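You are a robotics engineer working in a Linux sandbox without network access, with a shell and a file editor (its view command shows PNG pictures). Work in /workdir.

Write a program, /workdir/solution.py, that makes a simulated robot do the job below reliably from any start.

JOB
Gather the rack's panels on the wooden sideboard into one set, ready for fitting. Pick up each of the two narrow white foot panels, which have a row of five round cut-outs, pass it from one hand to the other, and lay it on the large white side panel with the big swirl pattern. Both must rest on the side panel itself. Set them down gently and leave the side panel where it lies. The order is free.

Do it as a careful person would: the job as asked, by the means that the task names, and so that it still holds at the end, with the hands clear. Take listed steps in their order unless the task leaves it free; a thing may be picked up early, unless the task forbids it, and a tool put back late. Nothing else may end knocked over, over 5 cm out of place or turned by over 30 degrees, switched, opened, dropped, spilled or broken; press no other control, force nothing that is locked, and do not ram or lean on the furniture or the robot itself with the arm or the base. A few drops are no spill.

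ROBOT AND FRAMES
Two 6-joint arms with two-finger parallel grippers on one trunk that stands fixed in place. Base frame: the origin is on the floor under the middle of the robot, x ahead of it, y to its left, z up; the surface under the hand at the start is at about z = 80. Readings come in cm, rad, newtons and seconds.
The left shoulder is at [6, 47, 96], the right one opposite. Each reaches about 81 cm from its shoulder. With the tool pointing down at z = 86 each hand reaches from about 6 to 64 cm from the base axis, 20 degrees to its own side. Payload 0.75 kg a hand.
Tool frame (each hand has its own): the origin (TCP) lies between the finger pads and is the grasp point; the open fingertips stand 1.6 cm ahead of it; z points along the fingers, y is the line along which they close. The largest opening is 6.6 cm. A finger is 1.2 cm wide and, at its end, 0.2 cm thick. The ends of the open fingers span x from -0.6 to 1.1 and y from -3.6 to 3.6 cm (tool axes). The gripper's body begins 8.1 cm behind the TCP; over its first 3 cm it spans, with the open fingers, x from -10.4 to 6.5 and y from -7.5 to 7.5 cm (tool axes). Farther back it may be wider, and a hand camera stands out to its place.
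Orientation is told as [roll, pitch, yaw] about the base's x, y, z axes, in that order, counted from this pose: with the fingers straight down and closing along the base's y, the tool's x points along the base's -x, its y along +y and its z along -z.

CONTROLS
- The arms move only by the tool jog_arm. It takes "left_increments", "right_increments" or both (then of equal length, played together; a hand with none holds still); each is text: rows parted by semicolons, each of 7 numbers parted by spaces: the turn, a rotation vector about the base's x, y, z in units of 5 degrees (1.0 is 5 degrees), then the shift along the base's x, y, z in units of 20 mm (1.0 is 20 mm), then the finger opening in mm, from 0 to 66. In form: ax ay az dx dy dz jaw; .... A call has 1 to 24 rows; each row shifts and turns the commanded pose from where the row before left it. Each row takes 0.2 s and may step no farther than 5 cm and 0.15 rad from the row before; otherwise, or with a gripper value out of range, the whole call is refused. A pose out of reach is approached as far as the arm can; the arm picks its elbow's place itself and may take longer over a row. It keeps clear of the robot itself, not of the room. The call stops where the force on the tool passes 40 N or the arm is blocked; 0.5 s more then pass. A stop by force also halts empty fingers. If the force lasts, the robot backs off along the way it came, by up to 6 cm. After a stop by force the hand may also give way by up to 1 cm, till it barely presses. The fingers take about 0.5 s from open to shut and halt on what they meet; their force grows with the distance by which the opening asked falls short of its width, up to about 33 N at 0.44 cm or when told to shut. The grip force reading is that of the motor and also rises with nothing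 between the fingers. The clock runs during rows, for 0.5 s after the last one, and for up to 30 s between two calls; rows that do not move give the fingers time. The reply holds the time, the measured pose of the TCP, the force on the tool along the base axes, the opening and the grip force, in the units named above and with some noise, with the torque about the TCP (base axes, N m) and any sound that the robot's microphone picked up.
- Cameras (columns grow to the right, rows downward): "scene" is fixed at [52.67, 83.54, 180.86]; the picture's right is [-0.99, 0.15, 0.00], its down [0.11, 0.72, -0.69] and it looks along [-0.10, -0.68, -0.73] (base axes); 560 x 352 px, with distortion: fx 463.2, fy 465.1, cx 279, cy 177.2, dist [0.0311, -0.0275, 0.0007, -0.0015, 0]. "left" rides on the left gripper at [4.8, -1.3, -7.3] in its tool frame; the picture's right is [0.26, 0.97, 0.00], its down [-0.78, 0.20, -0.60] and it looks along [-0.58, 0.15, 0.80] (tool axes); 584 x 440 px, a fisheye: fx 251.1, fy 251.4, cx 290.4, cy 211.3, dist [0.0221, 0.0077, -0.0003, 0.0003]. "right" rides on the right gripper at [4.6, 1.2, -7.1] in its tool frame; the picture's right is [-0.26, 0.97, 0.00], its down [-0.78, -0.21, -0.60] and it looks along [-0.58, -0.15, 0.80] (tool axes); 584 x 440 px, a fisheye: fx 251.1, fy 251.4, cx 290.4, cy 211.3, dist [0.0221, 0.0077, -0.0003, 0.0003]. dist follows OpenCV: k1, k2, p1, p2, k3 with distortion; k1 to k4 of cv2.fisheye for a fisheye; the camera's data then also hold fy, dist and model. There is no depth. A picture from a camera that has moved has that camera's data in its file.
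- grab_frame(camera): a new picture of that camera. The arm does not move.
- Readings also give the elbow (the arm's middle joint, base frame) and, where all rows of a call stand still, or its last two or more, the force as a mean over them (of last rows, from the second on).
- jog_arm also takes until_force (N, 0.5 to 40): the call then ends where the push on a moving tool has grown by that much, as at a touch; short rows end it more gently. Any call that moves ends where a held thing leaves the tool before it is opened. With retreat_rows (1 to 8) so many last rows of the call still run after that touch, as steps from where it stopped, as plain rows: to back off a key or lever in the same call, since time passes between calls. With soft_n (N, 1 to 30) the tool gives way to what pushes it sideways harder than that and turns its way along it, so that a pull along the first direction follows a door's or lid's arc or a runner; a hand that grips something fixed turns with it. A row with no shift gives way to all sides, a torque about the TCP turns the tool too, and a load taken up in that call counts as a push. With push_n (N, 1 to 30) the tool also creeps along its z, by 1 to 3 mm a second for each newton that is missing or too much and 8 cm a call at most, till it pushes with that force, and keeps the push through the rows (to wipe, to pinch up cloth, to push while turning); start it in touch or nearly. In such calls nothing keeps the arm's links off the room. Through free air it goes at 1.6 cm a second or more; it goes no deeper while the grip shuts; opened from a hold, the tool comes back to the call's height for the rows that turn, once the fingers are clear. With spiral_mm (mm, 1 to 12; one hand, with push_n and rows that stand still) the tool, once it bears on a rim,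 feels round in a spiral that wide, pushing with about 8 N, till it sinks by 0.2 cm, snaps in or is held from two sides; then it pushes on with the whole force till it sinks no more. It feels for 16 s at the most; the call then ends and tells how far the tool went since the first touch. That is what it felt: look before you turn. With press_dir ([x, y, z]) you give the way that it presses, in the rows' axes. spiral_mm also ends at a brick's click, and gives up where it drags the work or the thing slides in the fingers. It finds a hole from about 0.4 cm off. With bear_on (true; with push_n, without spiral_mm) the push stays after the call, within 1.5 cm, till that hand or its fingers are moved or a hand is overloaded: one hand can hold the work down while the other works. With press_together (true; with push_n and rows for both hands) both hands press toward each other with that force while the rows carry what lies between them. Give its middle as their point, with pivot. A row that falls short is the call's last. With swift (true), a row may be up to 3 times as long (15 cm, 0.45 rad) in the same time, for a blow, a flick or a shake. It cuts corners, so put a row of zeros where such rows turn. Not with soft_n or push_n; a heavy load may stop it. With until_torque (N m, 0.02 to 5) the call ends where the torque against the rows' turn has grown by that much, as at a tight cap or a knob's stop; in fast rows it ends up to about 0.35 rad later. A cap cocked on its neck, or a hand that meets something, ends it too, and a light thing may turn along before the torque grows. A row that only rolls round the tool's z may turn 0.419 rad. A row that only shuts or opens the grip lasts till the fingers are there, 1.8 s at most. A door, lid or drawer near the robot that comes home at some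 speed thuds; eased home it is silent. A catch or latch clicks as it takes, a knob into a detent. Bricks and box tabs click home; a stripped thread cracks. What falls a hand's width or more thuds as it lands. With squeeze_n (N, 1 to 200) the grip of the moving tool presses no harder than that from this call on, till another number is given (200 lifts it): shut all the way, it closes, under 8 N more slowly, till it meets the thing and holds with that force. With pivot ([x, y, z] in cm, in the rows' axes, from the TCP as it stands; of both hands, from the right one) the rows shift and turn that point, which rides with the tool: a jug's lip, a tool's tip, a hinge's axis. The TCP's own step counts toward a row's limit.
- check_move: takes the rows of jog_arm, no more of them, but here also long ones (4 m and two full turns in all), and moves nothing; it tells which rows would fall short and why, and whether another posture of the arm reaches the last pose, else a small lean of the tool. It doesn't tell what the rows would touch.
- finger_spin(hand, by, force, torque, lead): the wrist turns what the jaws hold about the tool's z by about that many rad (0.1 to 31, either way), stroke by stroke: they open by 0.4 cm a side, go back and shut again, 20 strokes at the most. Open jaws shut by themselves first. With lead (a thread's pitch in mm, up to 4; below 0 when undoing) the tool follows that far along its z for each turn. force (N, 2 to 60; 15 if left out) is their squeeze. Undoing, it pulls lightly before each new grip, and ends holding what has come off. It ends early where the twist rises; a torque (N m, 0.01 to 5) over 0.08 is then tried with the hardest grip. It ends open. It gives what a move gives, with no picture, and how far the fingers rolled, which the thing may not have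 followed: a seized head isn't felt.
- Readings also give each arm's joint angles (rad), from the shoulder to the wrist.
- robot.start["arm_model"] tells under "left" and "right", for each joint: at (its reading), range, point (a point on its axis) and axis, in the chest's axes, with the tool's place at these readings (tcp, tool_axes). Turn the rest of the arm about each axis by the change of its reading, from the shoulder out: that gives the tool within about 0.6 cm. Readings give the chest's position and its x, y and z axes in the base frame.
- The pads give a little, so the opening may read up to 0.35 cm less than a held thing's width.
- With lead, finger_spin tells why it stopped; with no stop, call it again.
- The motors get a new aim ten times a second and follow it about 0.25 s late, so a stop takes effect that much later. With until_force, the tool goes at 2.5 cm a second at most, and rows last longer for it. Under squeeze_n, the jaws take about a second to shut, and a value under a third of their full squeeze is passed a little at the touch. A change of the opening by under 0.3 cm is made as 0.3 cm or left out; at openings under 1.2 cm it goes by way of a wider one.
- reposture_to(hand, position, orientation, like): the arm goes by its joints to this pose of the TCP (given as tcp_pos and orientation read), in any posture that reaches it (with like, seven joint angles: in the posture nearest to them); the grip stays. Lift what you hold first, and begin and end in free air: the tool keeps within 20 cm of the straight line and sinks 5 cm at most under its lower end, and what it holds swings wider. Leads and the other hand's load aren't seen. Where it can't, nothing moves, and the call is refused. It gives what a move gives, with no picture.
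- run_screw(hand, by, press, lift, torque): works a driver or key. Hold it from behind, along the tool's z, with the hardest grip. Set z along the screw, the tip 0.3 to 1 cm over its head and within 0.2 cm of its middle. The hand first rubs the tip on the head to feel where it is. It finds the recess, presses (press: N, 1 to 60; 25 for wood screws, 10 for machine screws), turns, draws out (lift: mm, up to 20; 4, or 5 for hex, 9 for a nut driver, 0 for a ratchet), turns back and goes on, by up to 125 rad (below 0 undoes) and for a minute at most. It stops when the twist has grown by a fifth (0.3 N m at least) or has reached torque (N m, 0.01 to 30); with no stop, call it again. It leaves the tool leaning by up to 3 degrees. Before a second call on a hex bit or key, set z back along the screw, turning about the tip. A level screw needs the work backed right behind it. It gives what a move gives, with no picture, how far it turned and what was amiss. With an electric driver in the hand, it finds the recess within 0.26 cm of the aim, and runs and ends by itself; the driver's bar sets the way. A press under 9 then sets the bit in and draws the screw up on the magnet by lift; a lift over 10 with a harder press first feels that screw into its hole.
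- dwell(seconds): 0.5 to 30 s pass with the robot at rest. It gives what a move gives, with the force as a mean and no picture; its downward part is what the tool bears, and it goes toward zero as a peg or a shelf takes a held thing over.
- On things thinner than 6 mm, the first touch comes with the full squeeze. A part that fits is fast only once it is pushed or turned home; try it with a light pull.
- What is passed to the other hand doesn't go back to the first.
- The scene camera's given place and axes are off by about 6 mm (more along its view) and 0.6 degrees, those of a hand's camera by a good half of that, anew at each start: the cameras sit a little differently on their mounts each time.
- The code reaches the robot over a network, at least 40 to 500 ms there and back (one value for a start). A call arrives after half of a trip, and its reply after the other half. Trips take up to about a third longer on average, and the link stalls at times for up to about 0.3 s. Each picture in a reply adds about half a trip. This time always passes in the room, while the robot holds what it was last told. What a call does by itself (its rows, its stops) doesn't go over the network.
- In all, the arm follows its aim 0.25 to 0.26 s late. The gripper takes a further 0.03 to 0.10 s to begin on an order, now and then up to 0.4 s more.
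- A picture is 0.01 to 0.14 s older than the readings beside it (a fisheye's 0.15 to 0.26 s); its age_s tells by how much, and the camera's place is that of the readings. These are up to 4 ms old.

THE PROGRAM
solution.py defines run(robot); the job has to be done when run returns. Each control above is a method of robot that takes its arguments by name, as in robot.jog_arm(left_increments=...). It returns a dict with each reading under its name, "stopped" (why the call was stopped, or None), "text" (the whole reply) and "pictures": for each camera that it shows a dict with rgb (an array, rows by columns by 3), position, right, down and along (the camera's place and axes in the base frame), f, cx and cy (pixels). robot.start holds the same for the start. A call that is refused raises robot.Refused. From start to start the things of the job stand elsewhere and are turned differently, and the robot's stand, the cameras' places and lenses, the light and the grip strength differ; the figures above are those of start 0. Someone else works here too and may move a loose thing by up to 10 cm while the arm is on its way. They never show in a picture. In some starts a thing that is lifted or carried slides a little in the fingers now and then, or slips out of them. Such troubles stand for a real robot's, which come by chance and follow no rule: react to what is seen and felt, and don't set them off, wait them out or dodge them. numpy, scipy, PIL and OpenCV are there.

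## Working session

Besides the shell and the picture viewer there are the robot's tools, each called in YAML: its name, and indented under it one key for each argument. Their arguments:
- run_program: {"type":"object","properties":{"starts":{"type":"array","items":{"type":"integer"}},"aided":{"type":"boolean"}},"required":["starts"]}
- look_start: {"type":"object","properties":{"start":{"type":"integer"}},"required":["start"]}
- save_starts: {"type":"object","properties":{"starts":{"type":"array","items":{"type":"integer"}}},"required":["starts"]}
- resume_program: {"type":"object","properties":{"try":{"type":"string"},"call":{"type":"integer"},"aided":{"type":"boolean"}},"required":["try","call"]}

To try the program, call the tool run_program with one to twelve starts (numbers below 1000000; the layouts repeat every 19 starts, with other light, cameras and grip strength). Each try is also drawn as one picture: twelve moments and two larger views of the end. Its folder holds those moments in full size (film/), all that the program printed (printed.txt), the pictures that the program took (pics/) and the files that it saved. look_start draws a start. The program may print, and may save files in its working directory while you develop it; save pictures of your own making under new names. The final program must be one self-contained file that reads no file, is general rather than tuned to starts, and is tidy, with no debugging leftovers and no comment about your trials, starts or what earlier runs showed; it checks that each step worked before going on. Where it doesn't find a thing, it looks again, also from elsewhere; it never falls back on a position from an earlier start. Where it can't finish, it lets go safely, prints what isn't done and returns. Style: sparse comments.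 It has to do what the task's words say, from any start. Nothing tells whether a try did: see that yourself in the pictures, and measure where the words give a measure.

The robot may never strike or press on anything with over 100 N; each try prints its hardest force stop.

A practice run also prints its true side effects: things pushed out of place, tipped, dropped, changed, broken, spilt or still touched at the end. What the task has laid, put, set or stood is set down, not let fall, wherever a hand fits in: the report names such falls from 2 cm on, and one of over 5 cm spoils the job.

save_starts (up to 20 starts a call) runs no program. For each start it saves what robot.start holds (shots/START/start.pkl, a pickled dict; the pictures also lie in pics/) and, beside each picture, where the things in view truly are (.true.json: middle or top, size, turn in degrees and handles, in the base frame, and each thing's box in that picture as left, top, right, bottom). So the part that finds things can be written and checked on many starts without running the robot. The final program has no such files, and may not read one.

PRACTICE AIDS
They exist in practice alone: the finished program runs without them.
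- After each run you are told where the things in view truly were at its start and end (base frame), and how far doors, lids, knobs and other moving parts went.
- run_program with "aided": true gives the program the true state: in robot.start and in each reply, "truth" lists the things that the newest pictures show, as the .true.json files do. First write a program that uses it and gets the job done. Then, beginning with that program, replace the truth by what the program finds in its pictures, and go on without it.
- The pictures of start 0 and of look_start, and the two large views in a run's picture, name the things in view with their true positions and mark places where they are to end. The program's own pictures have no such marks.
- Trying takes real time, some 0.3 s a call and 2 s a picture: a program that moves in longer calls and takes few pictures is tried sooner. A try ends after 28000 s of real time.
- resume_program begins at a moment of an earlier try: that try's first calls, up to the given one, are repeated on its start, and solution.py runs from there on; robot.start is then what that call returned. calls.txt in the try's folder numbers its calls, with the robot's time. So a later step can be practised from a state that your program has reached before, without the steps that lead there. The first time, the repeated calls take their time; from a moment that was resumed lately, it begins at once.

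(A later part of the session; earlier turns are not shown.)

View /workdir/tmp/a.png

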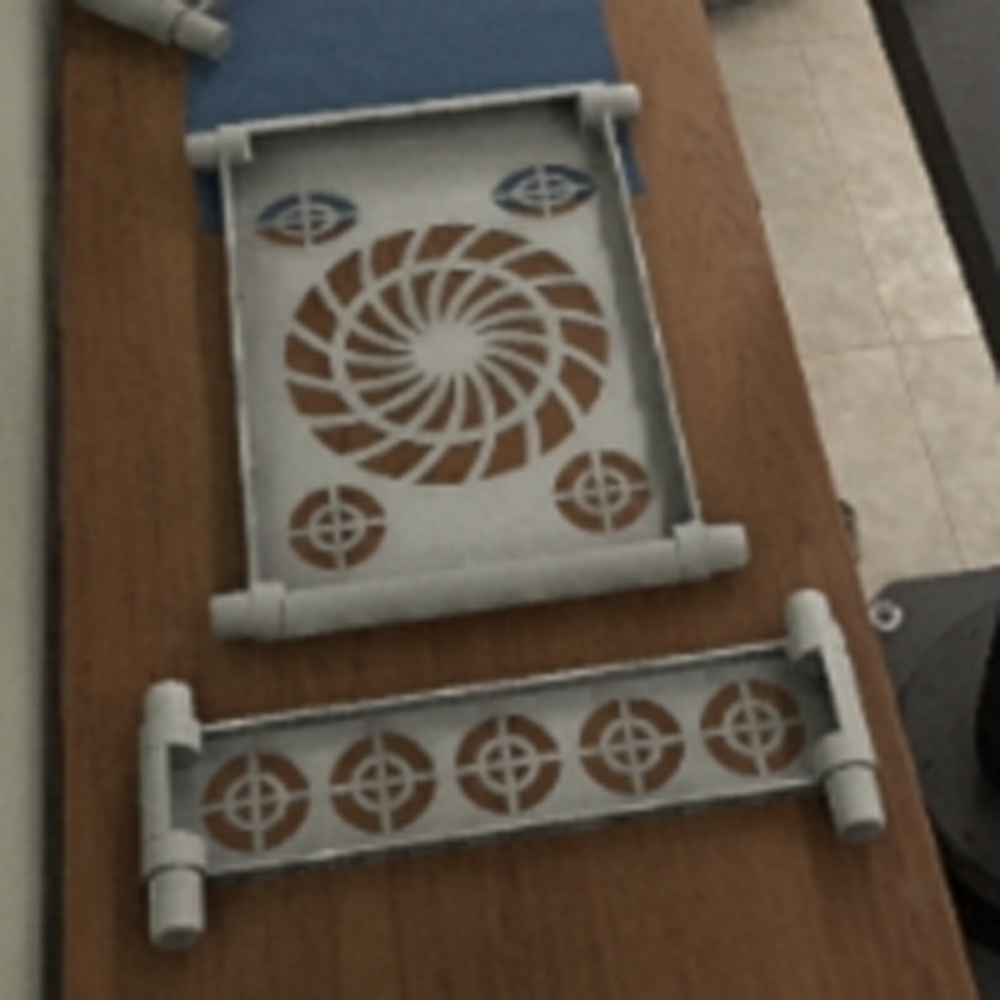

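View /workdir/tmp/b.png

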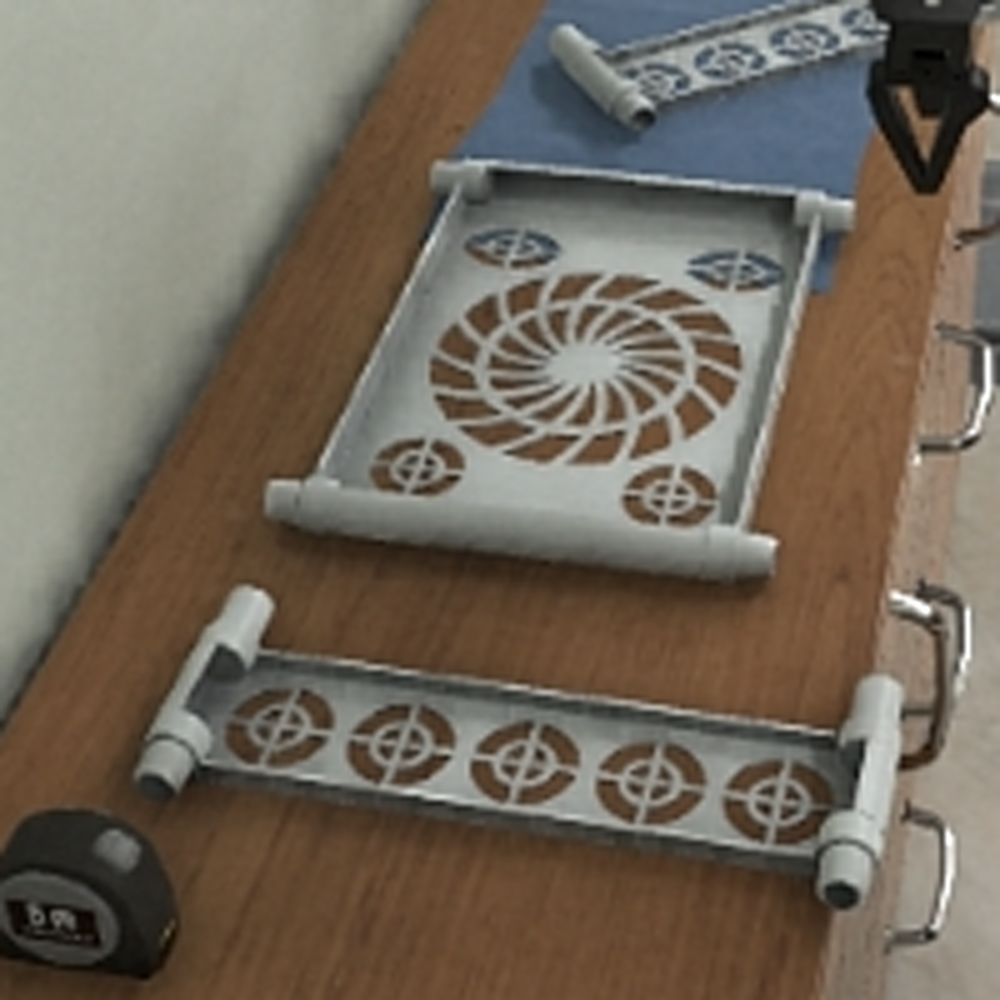

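View /workdir/tmp/c.png

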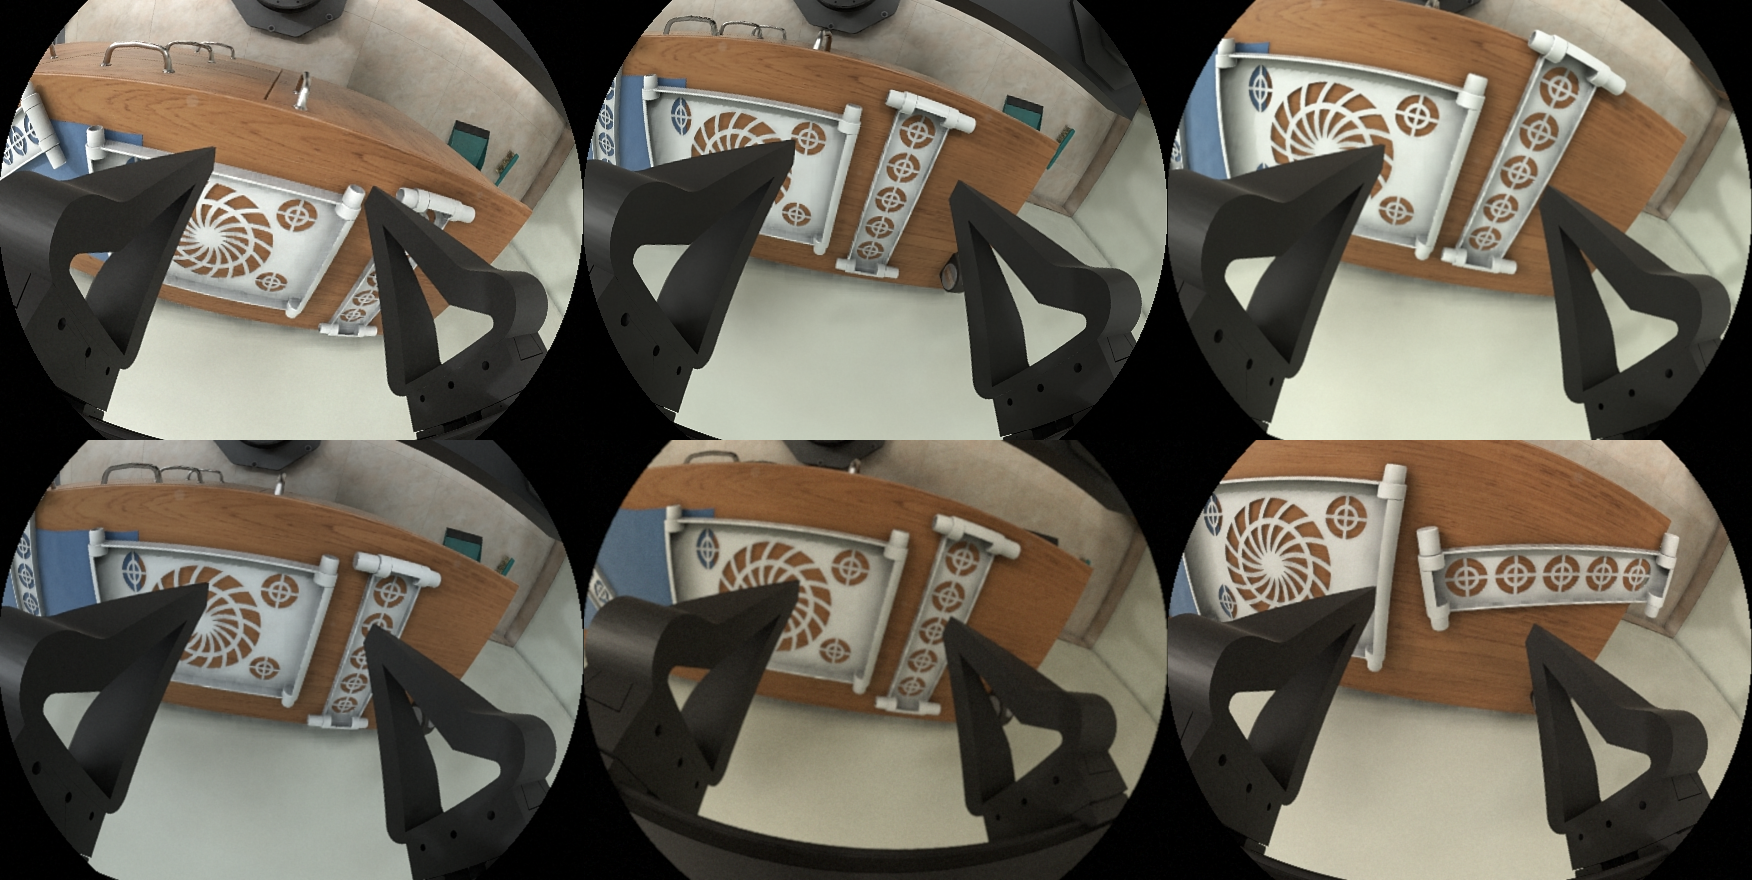

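```bash
cd /workdir && cat > dev.py <<'EOF'
import pickle, json, numpy as np, cv2
def load(i): return pickle.load(open(f'/workdir/shots/{i}/start.pkl','rb'))
def truth(i):
    out={}
    for c in ['scene','left','right']:
        for t in json.load(open(f'/workdir/shots/{i}/pics/000_{c}.true.json'))['things']:
            out[(t['name'],tuple(t['centre']))]=t
    return list(out.values())
def camR(p): return np.array([p['right'],p['down'],p['along']],float)
def proj_c(p,X):
    d=np.array(p['dist'],float)
    if p['model']=='fisheye':
        r=np.hypot(X[...,0],X[...,1])+1e-9
        th=np.arctan2(r,X[...,2]); t2=th*th
        s=th*(1+t2*(d[0]+t2*(d[1]+t2*(d[2]+t2*d[3]))))/r
        u,v=X[...,0]*s,X[...,1]*s
    else:
        x,y=X[...,0]/X[...,2],X[...,1]/X[...,2]; r2=x*x+y*y
        k=1+r2*(d[0]+r2*(d[1]+r2*d[4]))
        u=x*k+2*d[2]*x*y+d[3]*(r2+2*x*x); v=y*k+d[2]*(r2+2*y*y)+2*d[3]*x*y
    return np.stack([p['f']*u+p['cx'],p['fy']*v+p['cy']],-1)
def proj(p,P): return proj_c(p,(np.asarray(P,float)-p['position'])@camR(p).T)
def rays_c(p,uv):
    uv=np.asarray(uv,float).reshape(-1,1,2)
    K=np.array([[p['f'],0,p['cx']],[0,p['fy'],p['cy']],[0,0,1]])
    if p['model']=='fisheye':
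        x=(uv[:,0,0]-p['cx'])/p['f']; y=(uv[:,0,1]-p['cy'])/p['fy']; r=np.hypot(x,y)+1e-12
        th=r.copy(); d=p['dist']
        for _ in range(10):
            t2=th*th; th=r/(1+t2*(d[0]+t2*(d[1]+t2*(d[2]+t2*d[3]))))
        return np.stack([np.sin(th)*x/r,np.sin(th)*y/r,np.cos(th)],-1)
    n=cv2.undistortPoints(uv,K,np.array(p['dist'],float))[:,0]
    v=np.c_[n,np.ones(len(n))]; return v/np.linalg.norm(v,axis=1,keepdims=True)
def rays(p,uv): return rays_c(p,uv)@camR(p)
def onz(p,uv,z):
    r=rays(p,uv); return np.array(p['position'])+r*((z-p['position'][2])/r[:,2])[:,None]
def rect(p,x0,x1,y0,y1,z,res):
    xs=np.arange(x1,x0,-res); ys=np.arange(y1,y0,-res)
    Y,X=np.meshgrid(ys,xs)
    uv=proj(p,np.stack([X,Y,0*X+z],-1)).astype(np.float32)
    return cv2.remap(p['rgb'],uv[...,0],uv[...,1],cv2.INTER_CUBIC)
def tri(obs):
    A=np.zeros((3,3));b=np.zeros(3)
    for o,r in obs:
        M=np.eye(3)-np.outer(r,r);A+=M;b+=M@o
    return np.linalg.solve(A,b)
EOF
python3 -c "
from dev import *
ims=[]
for i in [0,10,1]:
    d=load(i); s=[t for t in truth(i) if 'side panel' in t['name']][0]['centre']
    im=rect(d['pictures']['scene'],s[0]-30,s[0]+30,s[1]-100,s[1]+60,80,0.125)
    for x in range(-30,31,10): cv2.line(im,(0,int((30-x)*8)),(im.shape[1],int((30-x)*8)),(255,255,0),1)
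    for y in range(-100,61,10): cv2.line(im,(int((60-y)*8),0),(int((60-y)*8),im.shape[0]),(255,255,0) if y else (255,0,0),1)
    ims.append(im)
cv2.imwrite('tmp/a.png',np.vstack(ims)[:,:,::-1])
# lamp head
obs=[]
for i,uv in [(2,(282,292)),(4,(246,285)),(17,(181,258))]:
    d=load(i); s=[t for t in truth(i) if 'side panel' in t['name']][0]['centre']; p=d['pictures']['scene']
    obs.append((p['position']-np.array([s[0],s[1],0]),rays(p,uv)[0]))
print('lamp top rel side',tri(obs))
obs=[]
for i,uv in [(2,(262,315)),(4,(236,295)),(17,(173,305))]:
    d=load(i); s=[t for t in truth(i) if 'side panel' in t['name']][0]['centre']; p=d['pictures']['scene']
    obs.append((p['position']-np.array([s[0],s[1],0]),rays(p,uv)[0]))
c=tri(obs);print('lamp shade rel side',c,[np.linalg.norm(o-c) for o,r in obs])
"

```

```text
lamp top rel side [ -6.59957426 -72.41520081 125.04109423]
lamp shade rel side [ -9.53556647 -71.17135765 116.30740336] [np.float64(79.27157129476706), np.float64(80.59718510791673), np.float64(36.118137480059325)]
```

View /workdir/tmp/a.png

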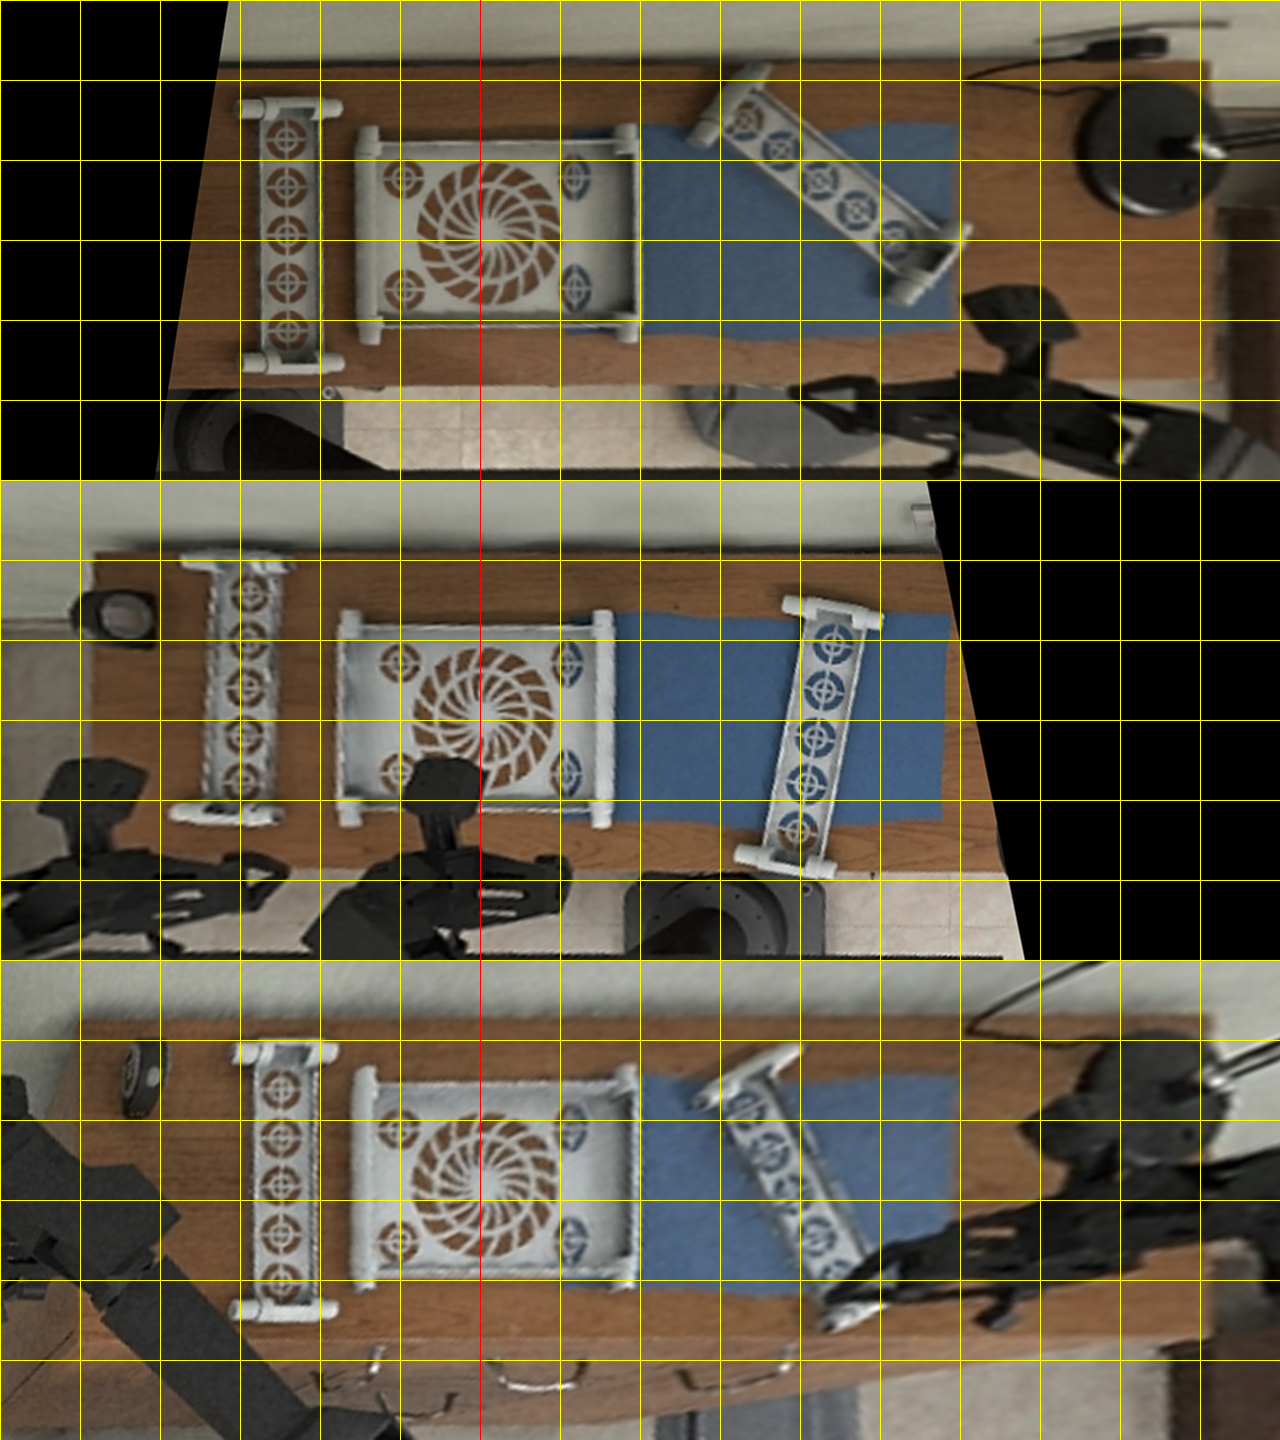

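```bash
cd /workdir && cat > solution.py <<'EOF'
import numpy as np, pickle
from scipy.spatial.transform import Rotation as Rot
R0=np.diag([-1.,1,-1])
def rpy(r,p,y): return Rot.from_euler('xyz',[r,p,y]).as_matrix()@R0
def run(robot):
    st=robot.start; log=[]
    cmd={h:(np.array(st[h+'_tcp_pos']),rpy(*st[h+'_orientation'])) for h in('left','right')}
    def go(h,p,R,jaw=66,**kw):
        p0,Ra=cmd[h]; dv=Rot.from_matrix(R@Ra.T).as_rotvec(); dp=np.array(p)-p0
        n=int(max(1,np.ceil(np.linalg.norm(dp)/3),np.ceil(np.linalg.norm(dv)/0.12)))
        row=' '.join('%.4f'%v for v in [*(np.degrees(dv)/5/n),*(dp/2/n),jaw])
        r=robot.jog_arm(**{h+'_increments':';'.join([row]*n)},**kw)
        cmd[h]=(np.array(p,float),R)
        Rm=rpy(*r[h+'_orientation'])
        print('cmd',np.round(p,2),'err',np.round(r[h+'_tcp_pos']-np.array(p),2),np.round(np.degrees(Rot.from_matrix(Rm@R.T).as_rotvec()),2),'F',r[h+'_ft_force'],'t',r['t'],r['stopped'],list(r.get('pictures',{})))
        return r
    def pic(c):
        robot.dwell(seconds=0.5)
        r=robot.grab_frame(camera=c); log.append(r); return r
    d=np.radians
    r=go('left',[33,55,106],rpy(0,0,0)); print(r['text']); print(r.keys())
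    r=go('left',[33,55,106],rpy(0,0,0))
    r=go('left',[33,55,106],rpy(0,0,0))
    for p,a in [([40,30,100],(0,0,0)),([42,30,92],(0,0,0)),([44,34,87],(0,0,0)),([42,27,88],(0,d(-20),0)),([42,30,95],(0,d(20),0)),([46,34,90],(0,0,d(-70))),([40,36,87],(d(-20),0,d(-80))),([38,20,95],(0,0,d(-60))),([40,10,92],(0,d(-15),d(-30))),([38,16,88],(0,d(-15),d(-60))),([36,30,100],(0,0,0))]:
        go('left',p,rpy(*a)); r=pic('left')
    print(r['text']); print(r.keys())
    for p,a in [([40,-30,100],(0,0,0)),([46,-36,92],(0,0,d(50))),([48,-42,87],(0,0,d(50))),([42,-12,92],(0,0,d(50))),([40,-4,90],(0,d(-20),d(20))),([36,-12,100],(0,0,0))]:
        go('right',p,rpy(*a)); r=pic('right')
    pic('scene')
    print(robot.check_move(right_increments='0 0 0 0 15 0 66'))
    print(robot.check_move(right_increments='0 0 0 0 8 0 66;0 0 0 0 1 0 66;0 0 0 0 1 0 66;0 0 0 0 1 0 66',left_increments='0 0 0 0 -7 0 66;0 0 0 0 -1 0 66;0 0 0 0 -1 0 66;0 0 0 0 -1 0 66'))
    pickle.dump(log,open('log.pkl','wb'))
EOF
```

```text
(no output)
```

run_program:
  starts: [0]
  aided: true

```text
start 0: the program ran to its end; ended at 65 s after 58 calls; force stops 0; side effects: none; picture: runs/002_start0/film.png
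truly, at the start (base frame, cm): white foot panel middle [48.0, 30.5, 81.4], turned 90.0 degrees; white side panel middle [48.0, 5.0, 81.5], turned -180.0 degrees; white foot panel middle [53.8, -35.5, 81.5], turned 141.0 degrees; blue liner cloth middle [48.0, -28.8, 80.1], its own corners [[61.2, -53.7, 80.1], [60.8, -5.6, 80.1], [35.1, -4.6, 80.1], [35.5, -52.6, 80.1]], 100% lying open; top sideboard drawer middle [42.4, -15.0, 63.1], slid to 0.0 (shut 0.0, open 28.8); tape measure middle [60.0, 48.1, 83.3], turned -180.0 degrees
truly, at the end (base frame, cm): white foot panel middle [48.0, 30.5, 81.4], turned 90.0 degrees; white side panel middle [48.0, 5.0, 81.5], turned -180.0 degrees; white foot panel middle [53.8, -35.5, 81.5], turned 141.0 degrees; blue liner cloth middle [48.0, -28.8, 80.1], its own corners [[61.2, -53.7, 80.1], [60.8, -5.6, 80.1], [35.1, -4.6, 80.1], [35.5, -52.6, 80.1]], 100% lying open; tape measure middle [60.0, 48.1, 83.3], turned -180.0 degrees; top sideboard drawer middle [42.4, -15.0, 63.1], slid to 0.0 (shut 0.0, open 28.8)
truly, parts that move: top sideboard drawer slides from 0 (shut) to 288 (open) mm: 0 at the start, 0 to 0 on the way, 0 at the end
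ad; no clear posture reaches the last pose from here)', 'truth': [{'name': 'white foot panel', 'centre': [48.0, 30.5, 81.4], 'size': [12.3, 34.0, 2.8], 'yaw': 90.0, 'tilt': 0, 'foot_top_z': [80.0, 82.8]}, {'name': 'white side panel', 'centre': [48.0, 5.0, 81.5], 'size': [26.6, 34.0, 2.8], 'yaw': -180.0, 'tilt': 0, 'foot_top_z': [80.0, 83.0]}, {'name': 'white foot panel', 'centre': [53.8, -35.5, 81.5], 'size': [12.3, 34.0, 2.8], 'yaw': 141.0, 'tilt': 0, 'foot_top_z': [80.1, 83.0]}, {'name': 'blue liner cloth', 'centre': [48.0, -28.8, 80.1], 'corners': [[35.1, -4.6, 80.1], [35.5, -52.6, 80.1], [61.2, -53.7, 80.1], [60.8, -5.6, 80.1]], 'top_z': 80.2, 'own_corners': [[61.2, -53.7, 80.1], [60.8, -5.6, 80.1], [35.1, -4.6, 80.1], [35.5, -52.6, 80.1]], 'lies_open': 1.0}, {'name': 'tape measure', 'centre': [60.0, 48.1, 83.3], 'size': [7.2, 3.2, 6.7], 'yaw': -180.0, 'tilt': 1, 'foot_top_z': [80.0, 86.7]}, {'name': 'top sideboard drawer', 'centre': [42.4, -15.0, 63.1], 'handles': [[26.1, -15.0, 66.0]], 'moves': 'slides', 'axis': [-1.0, 0.0, 0.0], 'now': 0.0, 'shut_open': [0.0, 28.8]}], 'pictures': {}}
{'stopped': None, 'text': 'right hand would fall short: row 1, 2, 3, 4 (row 1: the arm is stretched; short by 3.9 cm and 0.0 rad; no clear posture reaches the last pose from here)', 'right hand would fall short': 'row 1, 2, 3, 4 (row 1: the arm is stretched; short by 3.9 cm and 0.0 rad; no clear posture reaches the last pose from here)', 'truth': [{'name': 'white foot panel', 'centre': [48.0, 30.5, 81.4], 'size': [12.3, 34.0, 2.8], 'yaw': 90.0, 'tilt': 0, 'foot_top_z': [80.0, 82.8]}, {'name': 'white side panel', 'centre': [48.0, 5.0, 81.5], 'size': [26.6, 34.0, 2.8], 'yaw': -180.0, 'tilt': 0, 'foot_top_z': [80.0, 83.0]}, {'name': 'white foot panel', 'centre': [53.8, -35.5, 81.5], 'size':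 [12.3, 34.0, 2.8], 'yaw': 141.0, 'tilt': 0, 'foot_top_z': [80.1, 83.0]}, {'name': 'blue liner cloth', 'centre': [48.0, -28.8, 80.1], 'corners': [[35.1, -4.6, 80.1], [35.5, -52.6, 80.1], [61.2, -53.7, 80.1], [60.8, -5.6, 80.1]], 'top_z': 80.2, 'own_corners': [[61.2, -53.7, 80.1], [60.8, -5.6, 80.1], [35.1, -4.6, 80.1], [35.5, -52.6, 80.1]], 'lies_open': 1.0}, {'name': 'tape measure', 'centre': [60.0, 48.1, 83.3], 'size': [7.2, 3.2, 6.7], 'yaw': -180.0, 'tilt': 1, 'foot_top_z': [80.0, 86.7]}, {'name': 'top sideboard drawer', 'centre': [42.4, -15.0, 63.1], 'handles': [[26.1, -15.0, 66.0]], 'moves': 'slides', 'axis': [-1.0, 0.0, 0.0], 'now': 0.0, 'shut_open': [0.0, 28.8]}], 'pictures': {}}
```

```bash
cd /workdir && ls runs/002_start0 && cut -c1-400 runs/002_start0/printed.txt | head -70; head -8 runs/002_start0/calls.txt | cut -c1-200; python3 -c "
import pickle,numpy as np,cv2
log=pickle.load(open('runs/002_start0/log.pkl','rb'))
ims=[list(r['pictures'].values())[0]['rgb'][:,:,::-1] for r in log[:-1]]
ims.append(ims[0]*0)
for k in range(3):
    s=ims[6*k:6*k+6]
    cv2.imwrite(f'tmp/m{k}.png',np.vstack([np.hstack(s[:3]),np.hstack(s[3:])]))
"
```

```text
calls.txt
film
film.png
log.pkl
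pics
printed.txt
solution.py
cmd [ 33  55 106] err [ 0.18  0.04 -0.11] [ 0.12  0.97 -0.12] F [11.4, 3.2, 5.3] t 1.9 None []
t: 1.9
left_tcp_pos: [33.18, 55.04, 105.89]
left_orientation: [0.002, 0.017, -0.002]
left_ft_force: [11.4, 3.2, 5.3]
left_torque: [-0.18, 0.23, -0.03]
left_width: 6.59
left_gripper_force: 0.1
left_joint angles: [-0.283, -0.239, 0.0, 1.833, -0.007, 1.566, -0.284]
left_elbow: [4.69, 46.59, 126.59]
right_tcp_pos: [33.61, -10.92, 102.99]
right_orientation: [-0.009, 0.005, 0.002]
right_ft_force: [-3.3, -3.6, -1.9]
right_torque: [0.15, -0.2, 0.01]
right_width: 6.59
right_gripper_force: 0.1
right_joint angles: [0.918, 0.34, 0.0, 1.208, 0.0, 1.604, 0.915]
right_elbow: [15.5, -34.61, 122.3]
left joints allow a turn about the tool's z of: [2.793, -3.316]
chest position: [0.01, 0.01, 95.99]
chest axes: [[1.0, 0.0, 0.0], [0.0, 1.0, 0.0], [0.0, 0.0, 1.0]]
dict_keys(['stopped', 'text', 't', 'left_tcp_pos', 'left_orientation', 'left_ft_force', 'left_torque', 'left_width', 'left_gripper_force', 'left_joint angles', 'left_elbow', 'right_tcp_pos', 'right_orientation', 'right_ft_force', 'right_torque', 'right_width', 'right_gripper_force', 'right_joint angles', 'right_elbow', "left joints allow a turn about the tool's z of", 'chest position', 'chest axes
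cmd [ 33  55 106] err [ 0.15 -0.03 -0.11] [ 0.17  0.97 -0.12] F [12.1, 4.7, 5.3] t 2.8 None []
cmd [ 33  55 106] err [ 0.14 -0.04 -0.11] [ 0.17  0.97 -0.12] F [12.0, 3.9, 3.9] t 3.7 None []
cmd [ 40  30 100] err [-0.28  0.12  0.26] [ 1.03  0.17 -0.  ] F [-10.5, 6.3, -3.1] t 6.2 None []
cmd [42 30 92] err [ 0.06 -0.24  0.53] [ 0.69 -0.4   0.  ] F [0.2, -1.7, 5.0] t 9.0 None []
cmd [44 34 87] err [-0.09 -0.31  0.52] [ 0.75 -0.51  0.12] F [1.6, -0.2, 5.7] t 12.2 None []
cmd [42 27 88] err [-0.01  0.09 -1.04] [2.01 1.49 0.41] F [11.1, -8.1, -3.9] t 15.1 None []
cmd [42 30 95] err [-0.25  0.08  0.14] [ 0.92 -0.81 -0.56] F [-13.7, 5.7, -3.2] t 18.5 None []
cmd [46 34 90] err [-0.37 -0.07 -1.05] [ 0.38  1.3  -0.01] F [16.0, -6.1, -2.2] t 23.2 None []
cmd [40 36 87] err [ 0.13 -0.36  0.47] [-0.49 -1.2   0.19] F [0.5, -0.4, 4.1] t 26.2 None []
cmd [38 20 95] err [-0.28  0.24 -1.38] [ 0.9   0.85 -0.39] F [0.1, 1.4, -6.6] t 29.7 None []
cmd [40 10 92] err [-0.45  0.15  0.04] [ 1.01 -0.14  0.05] F [-8.8, 11.4, 0.3] t 33.0 None []
cmd [38 16 88] err [-0.44 -0.02 -1.24] [1.43 0.7  0.1 ] F [10.8, -12.2, -3.6] t 36.2 None []
cmd [ 36  30 100] err [ 0.06 -0.03 -0.87] [ 1.78  1.08 -0.53] F [1.5, -0.7, -7.7] t 40.3 None []
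taken
dict_keys(['stopped', 'text', 'taken', 'truth', 'pictures'])
cmd [ 40 -30 100] err [ 0.15  0.13 -0.61] [-0.11  1.32 -0.17] F [16.8, 9.6, 3.1] t 44.0 None []
cmd [ 46 -36  92] err [-0.4  -0.16  0.58] [ 0.89  1.05 -0.21] F [-9.9, -2.4, 0.7] t 47.9 None []
cmd [ 48 -42  87] err [-0.07  0.02  1.06] [ 1.24  0.68 -0.09] F [3.5, 1.3, 6.1] t 50.7 None []
cmd [ 42 -12  92] err [-0.2  -0.43  0.31] [ 0.76  1.08 -0.1 ] F [-16.5, -14.9, -3.3] t 55.2 None []
cmd [40 -4 90] err [-0.15 -0.3  -0.15] [0.19 0.74 0.38] F [7.5, 9.8, 3.3] t 58.6 None []
cmd [ 36 -12 100] err [-0.18 -0.1  -1.61] [-1.61  0.97  0.53] F [-0.2, 0.2, -8.5] t 61.9 None []
{'stopped': None, 'text': 'right hand would fall short: row 1 (row 1: the arm is stretched; short by 18.2 cm and 0.0 rad; no clear posture reaches the last pose from here)', 'right hand would fall short': 'row 1 (row 1: the arm is stretched; short by 18.2 cm and 0.0 rad; no clear posture reaches the last pose from here)', 'truth': [{'name': 'white foot panel', 'centre': [48.0, 30.5, 81.4], 'size':
{'stopped': None, 'text': 'right hand would fall short: row 1, 2, 3, 4 (row 1: the arm is stretched; short by 3.9 cm and 0.0 rad; no clear posture reaches the last pose from here)', 'right hand would fall short': 'row 1, 2, 3, 4 (row 1: the arm is stretched; short by 3.9 cm and 0.0 rad; no clear posture reaches the last pose from here)', 'truth': [{'name': 'white foot panel', 'centre': [48.0, 30.5
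1 1.9 s jog_arm
2 2.8 s jog_arm
3 3.7 s jog_arm
4 6.2 s jog_arm
5 7.4 s dwell
6 7.6 s grab_frame
7 9.0 s jog_arm
8 10.4 s dwell
```

View /workdir/tmp/m0.png

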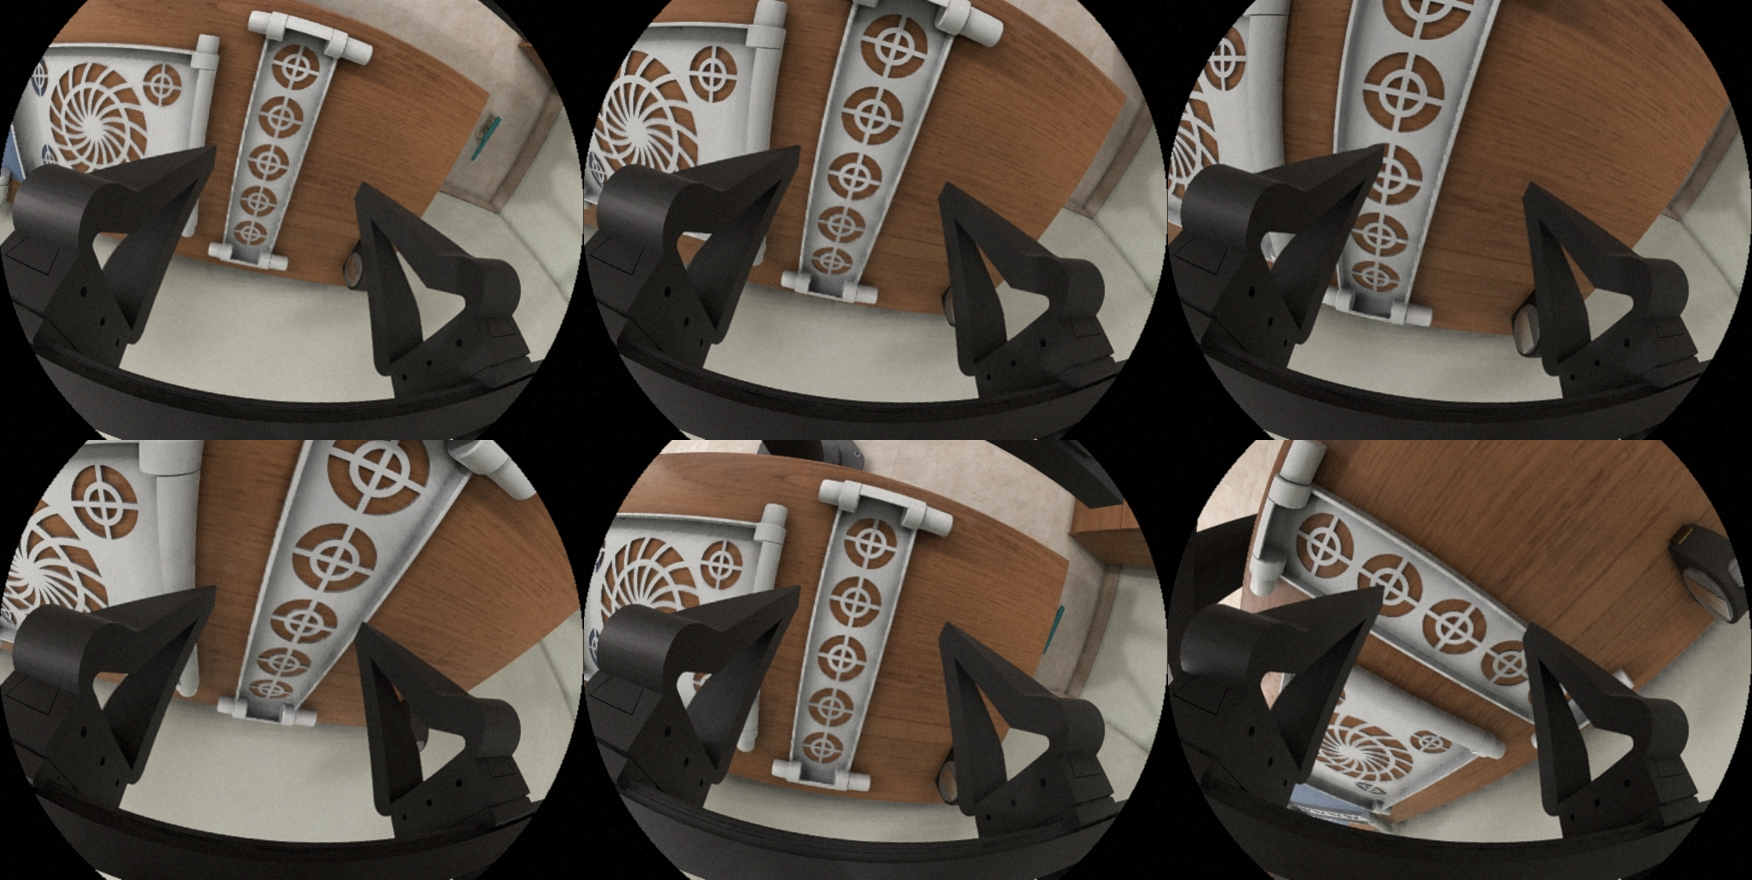

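View /workdir/tmp/m1.png

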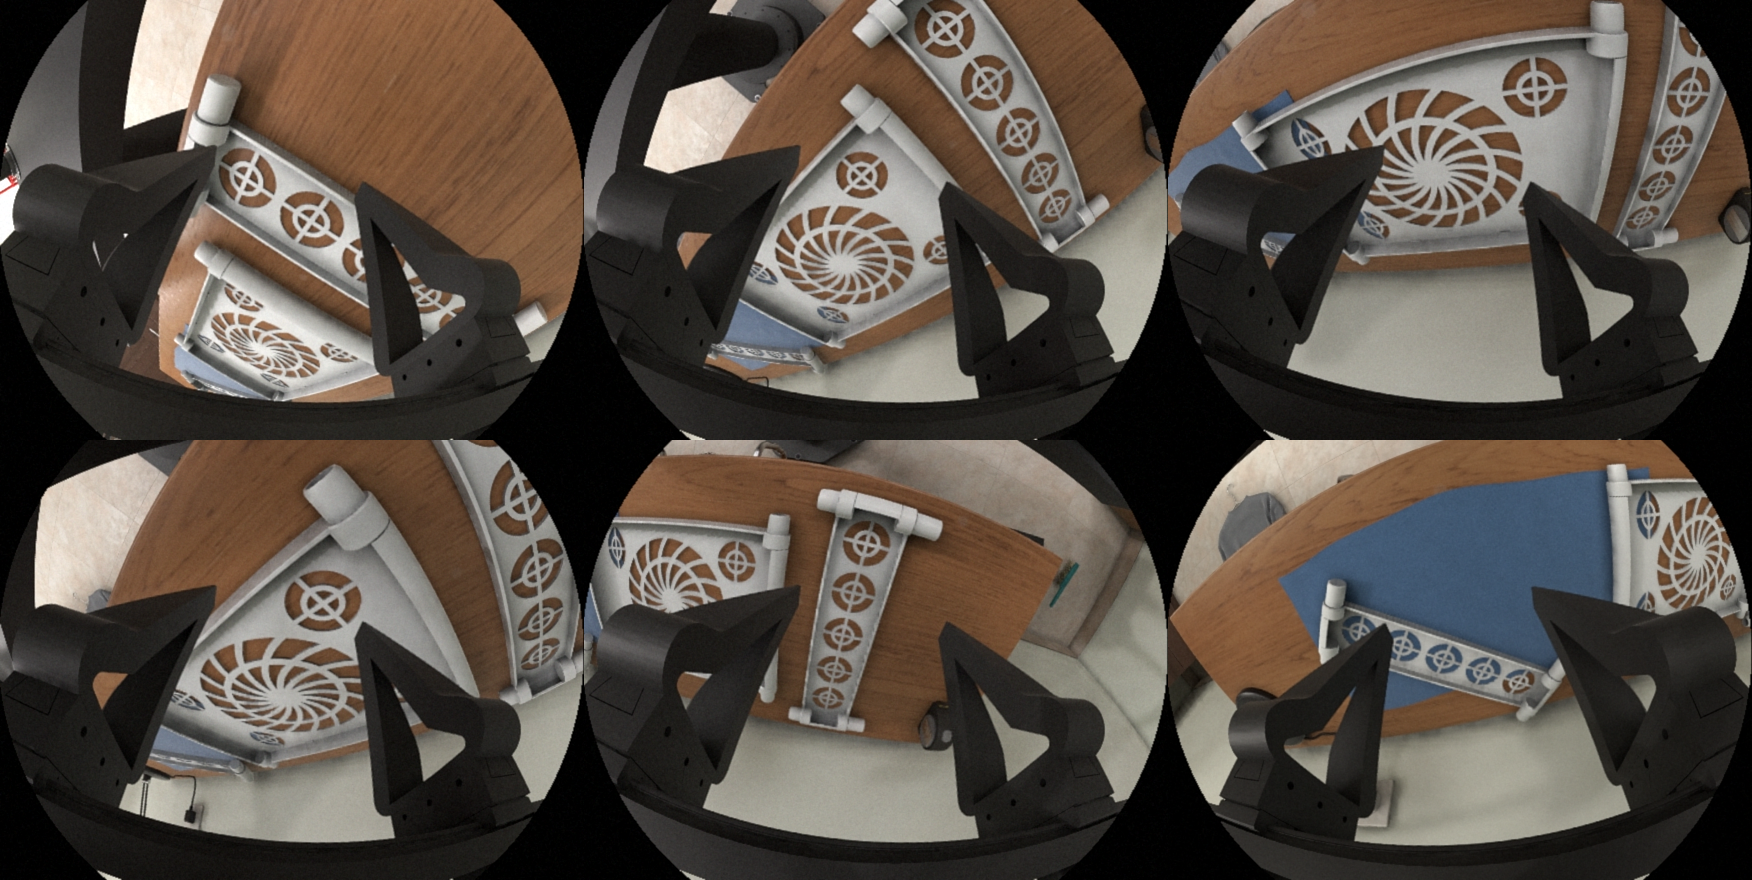

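```bash
cd /workdir && python3 -c "
from dev import *
log=pickle.load(open('runs/002_start0/log.pkl','rb'))
P=[list(r['pictures'].values())[0] for r in log]
print(P[0].keys())
ims=[]
for i in [0,1,2,3,4]:
    ims.append(rect(P[i],28,68,22,39,80.2,0.04))
cv2.imwrite('tmp/a.png',np.hstack(ims)[:,:,::-1])
"

```

```text
dict_keys(['position', 'right', 'down', 'along', 'f', 'cx', 'cy', 'fy', 'dist', 'model', 'age_s', 'rgb'])
```

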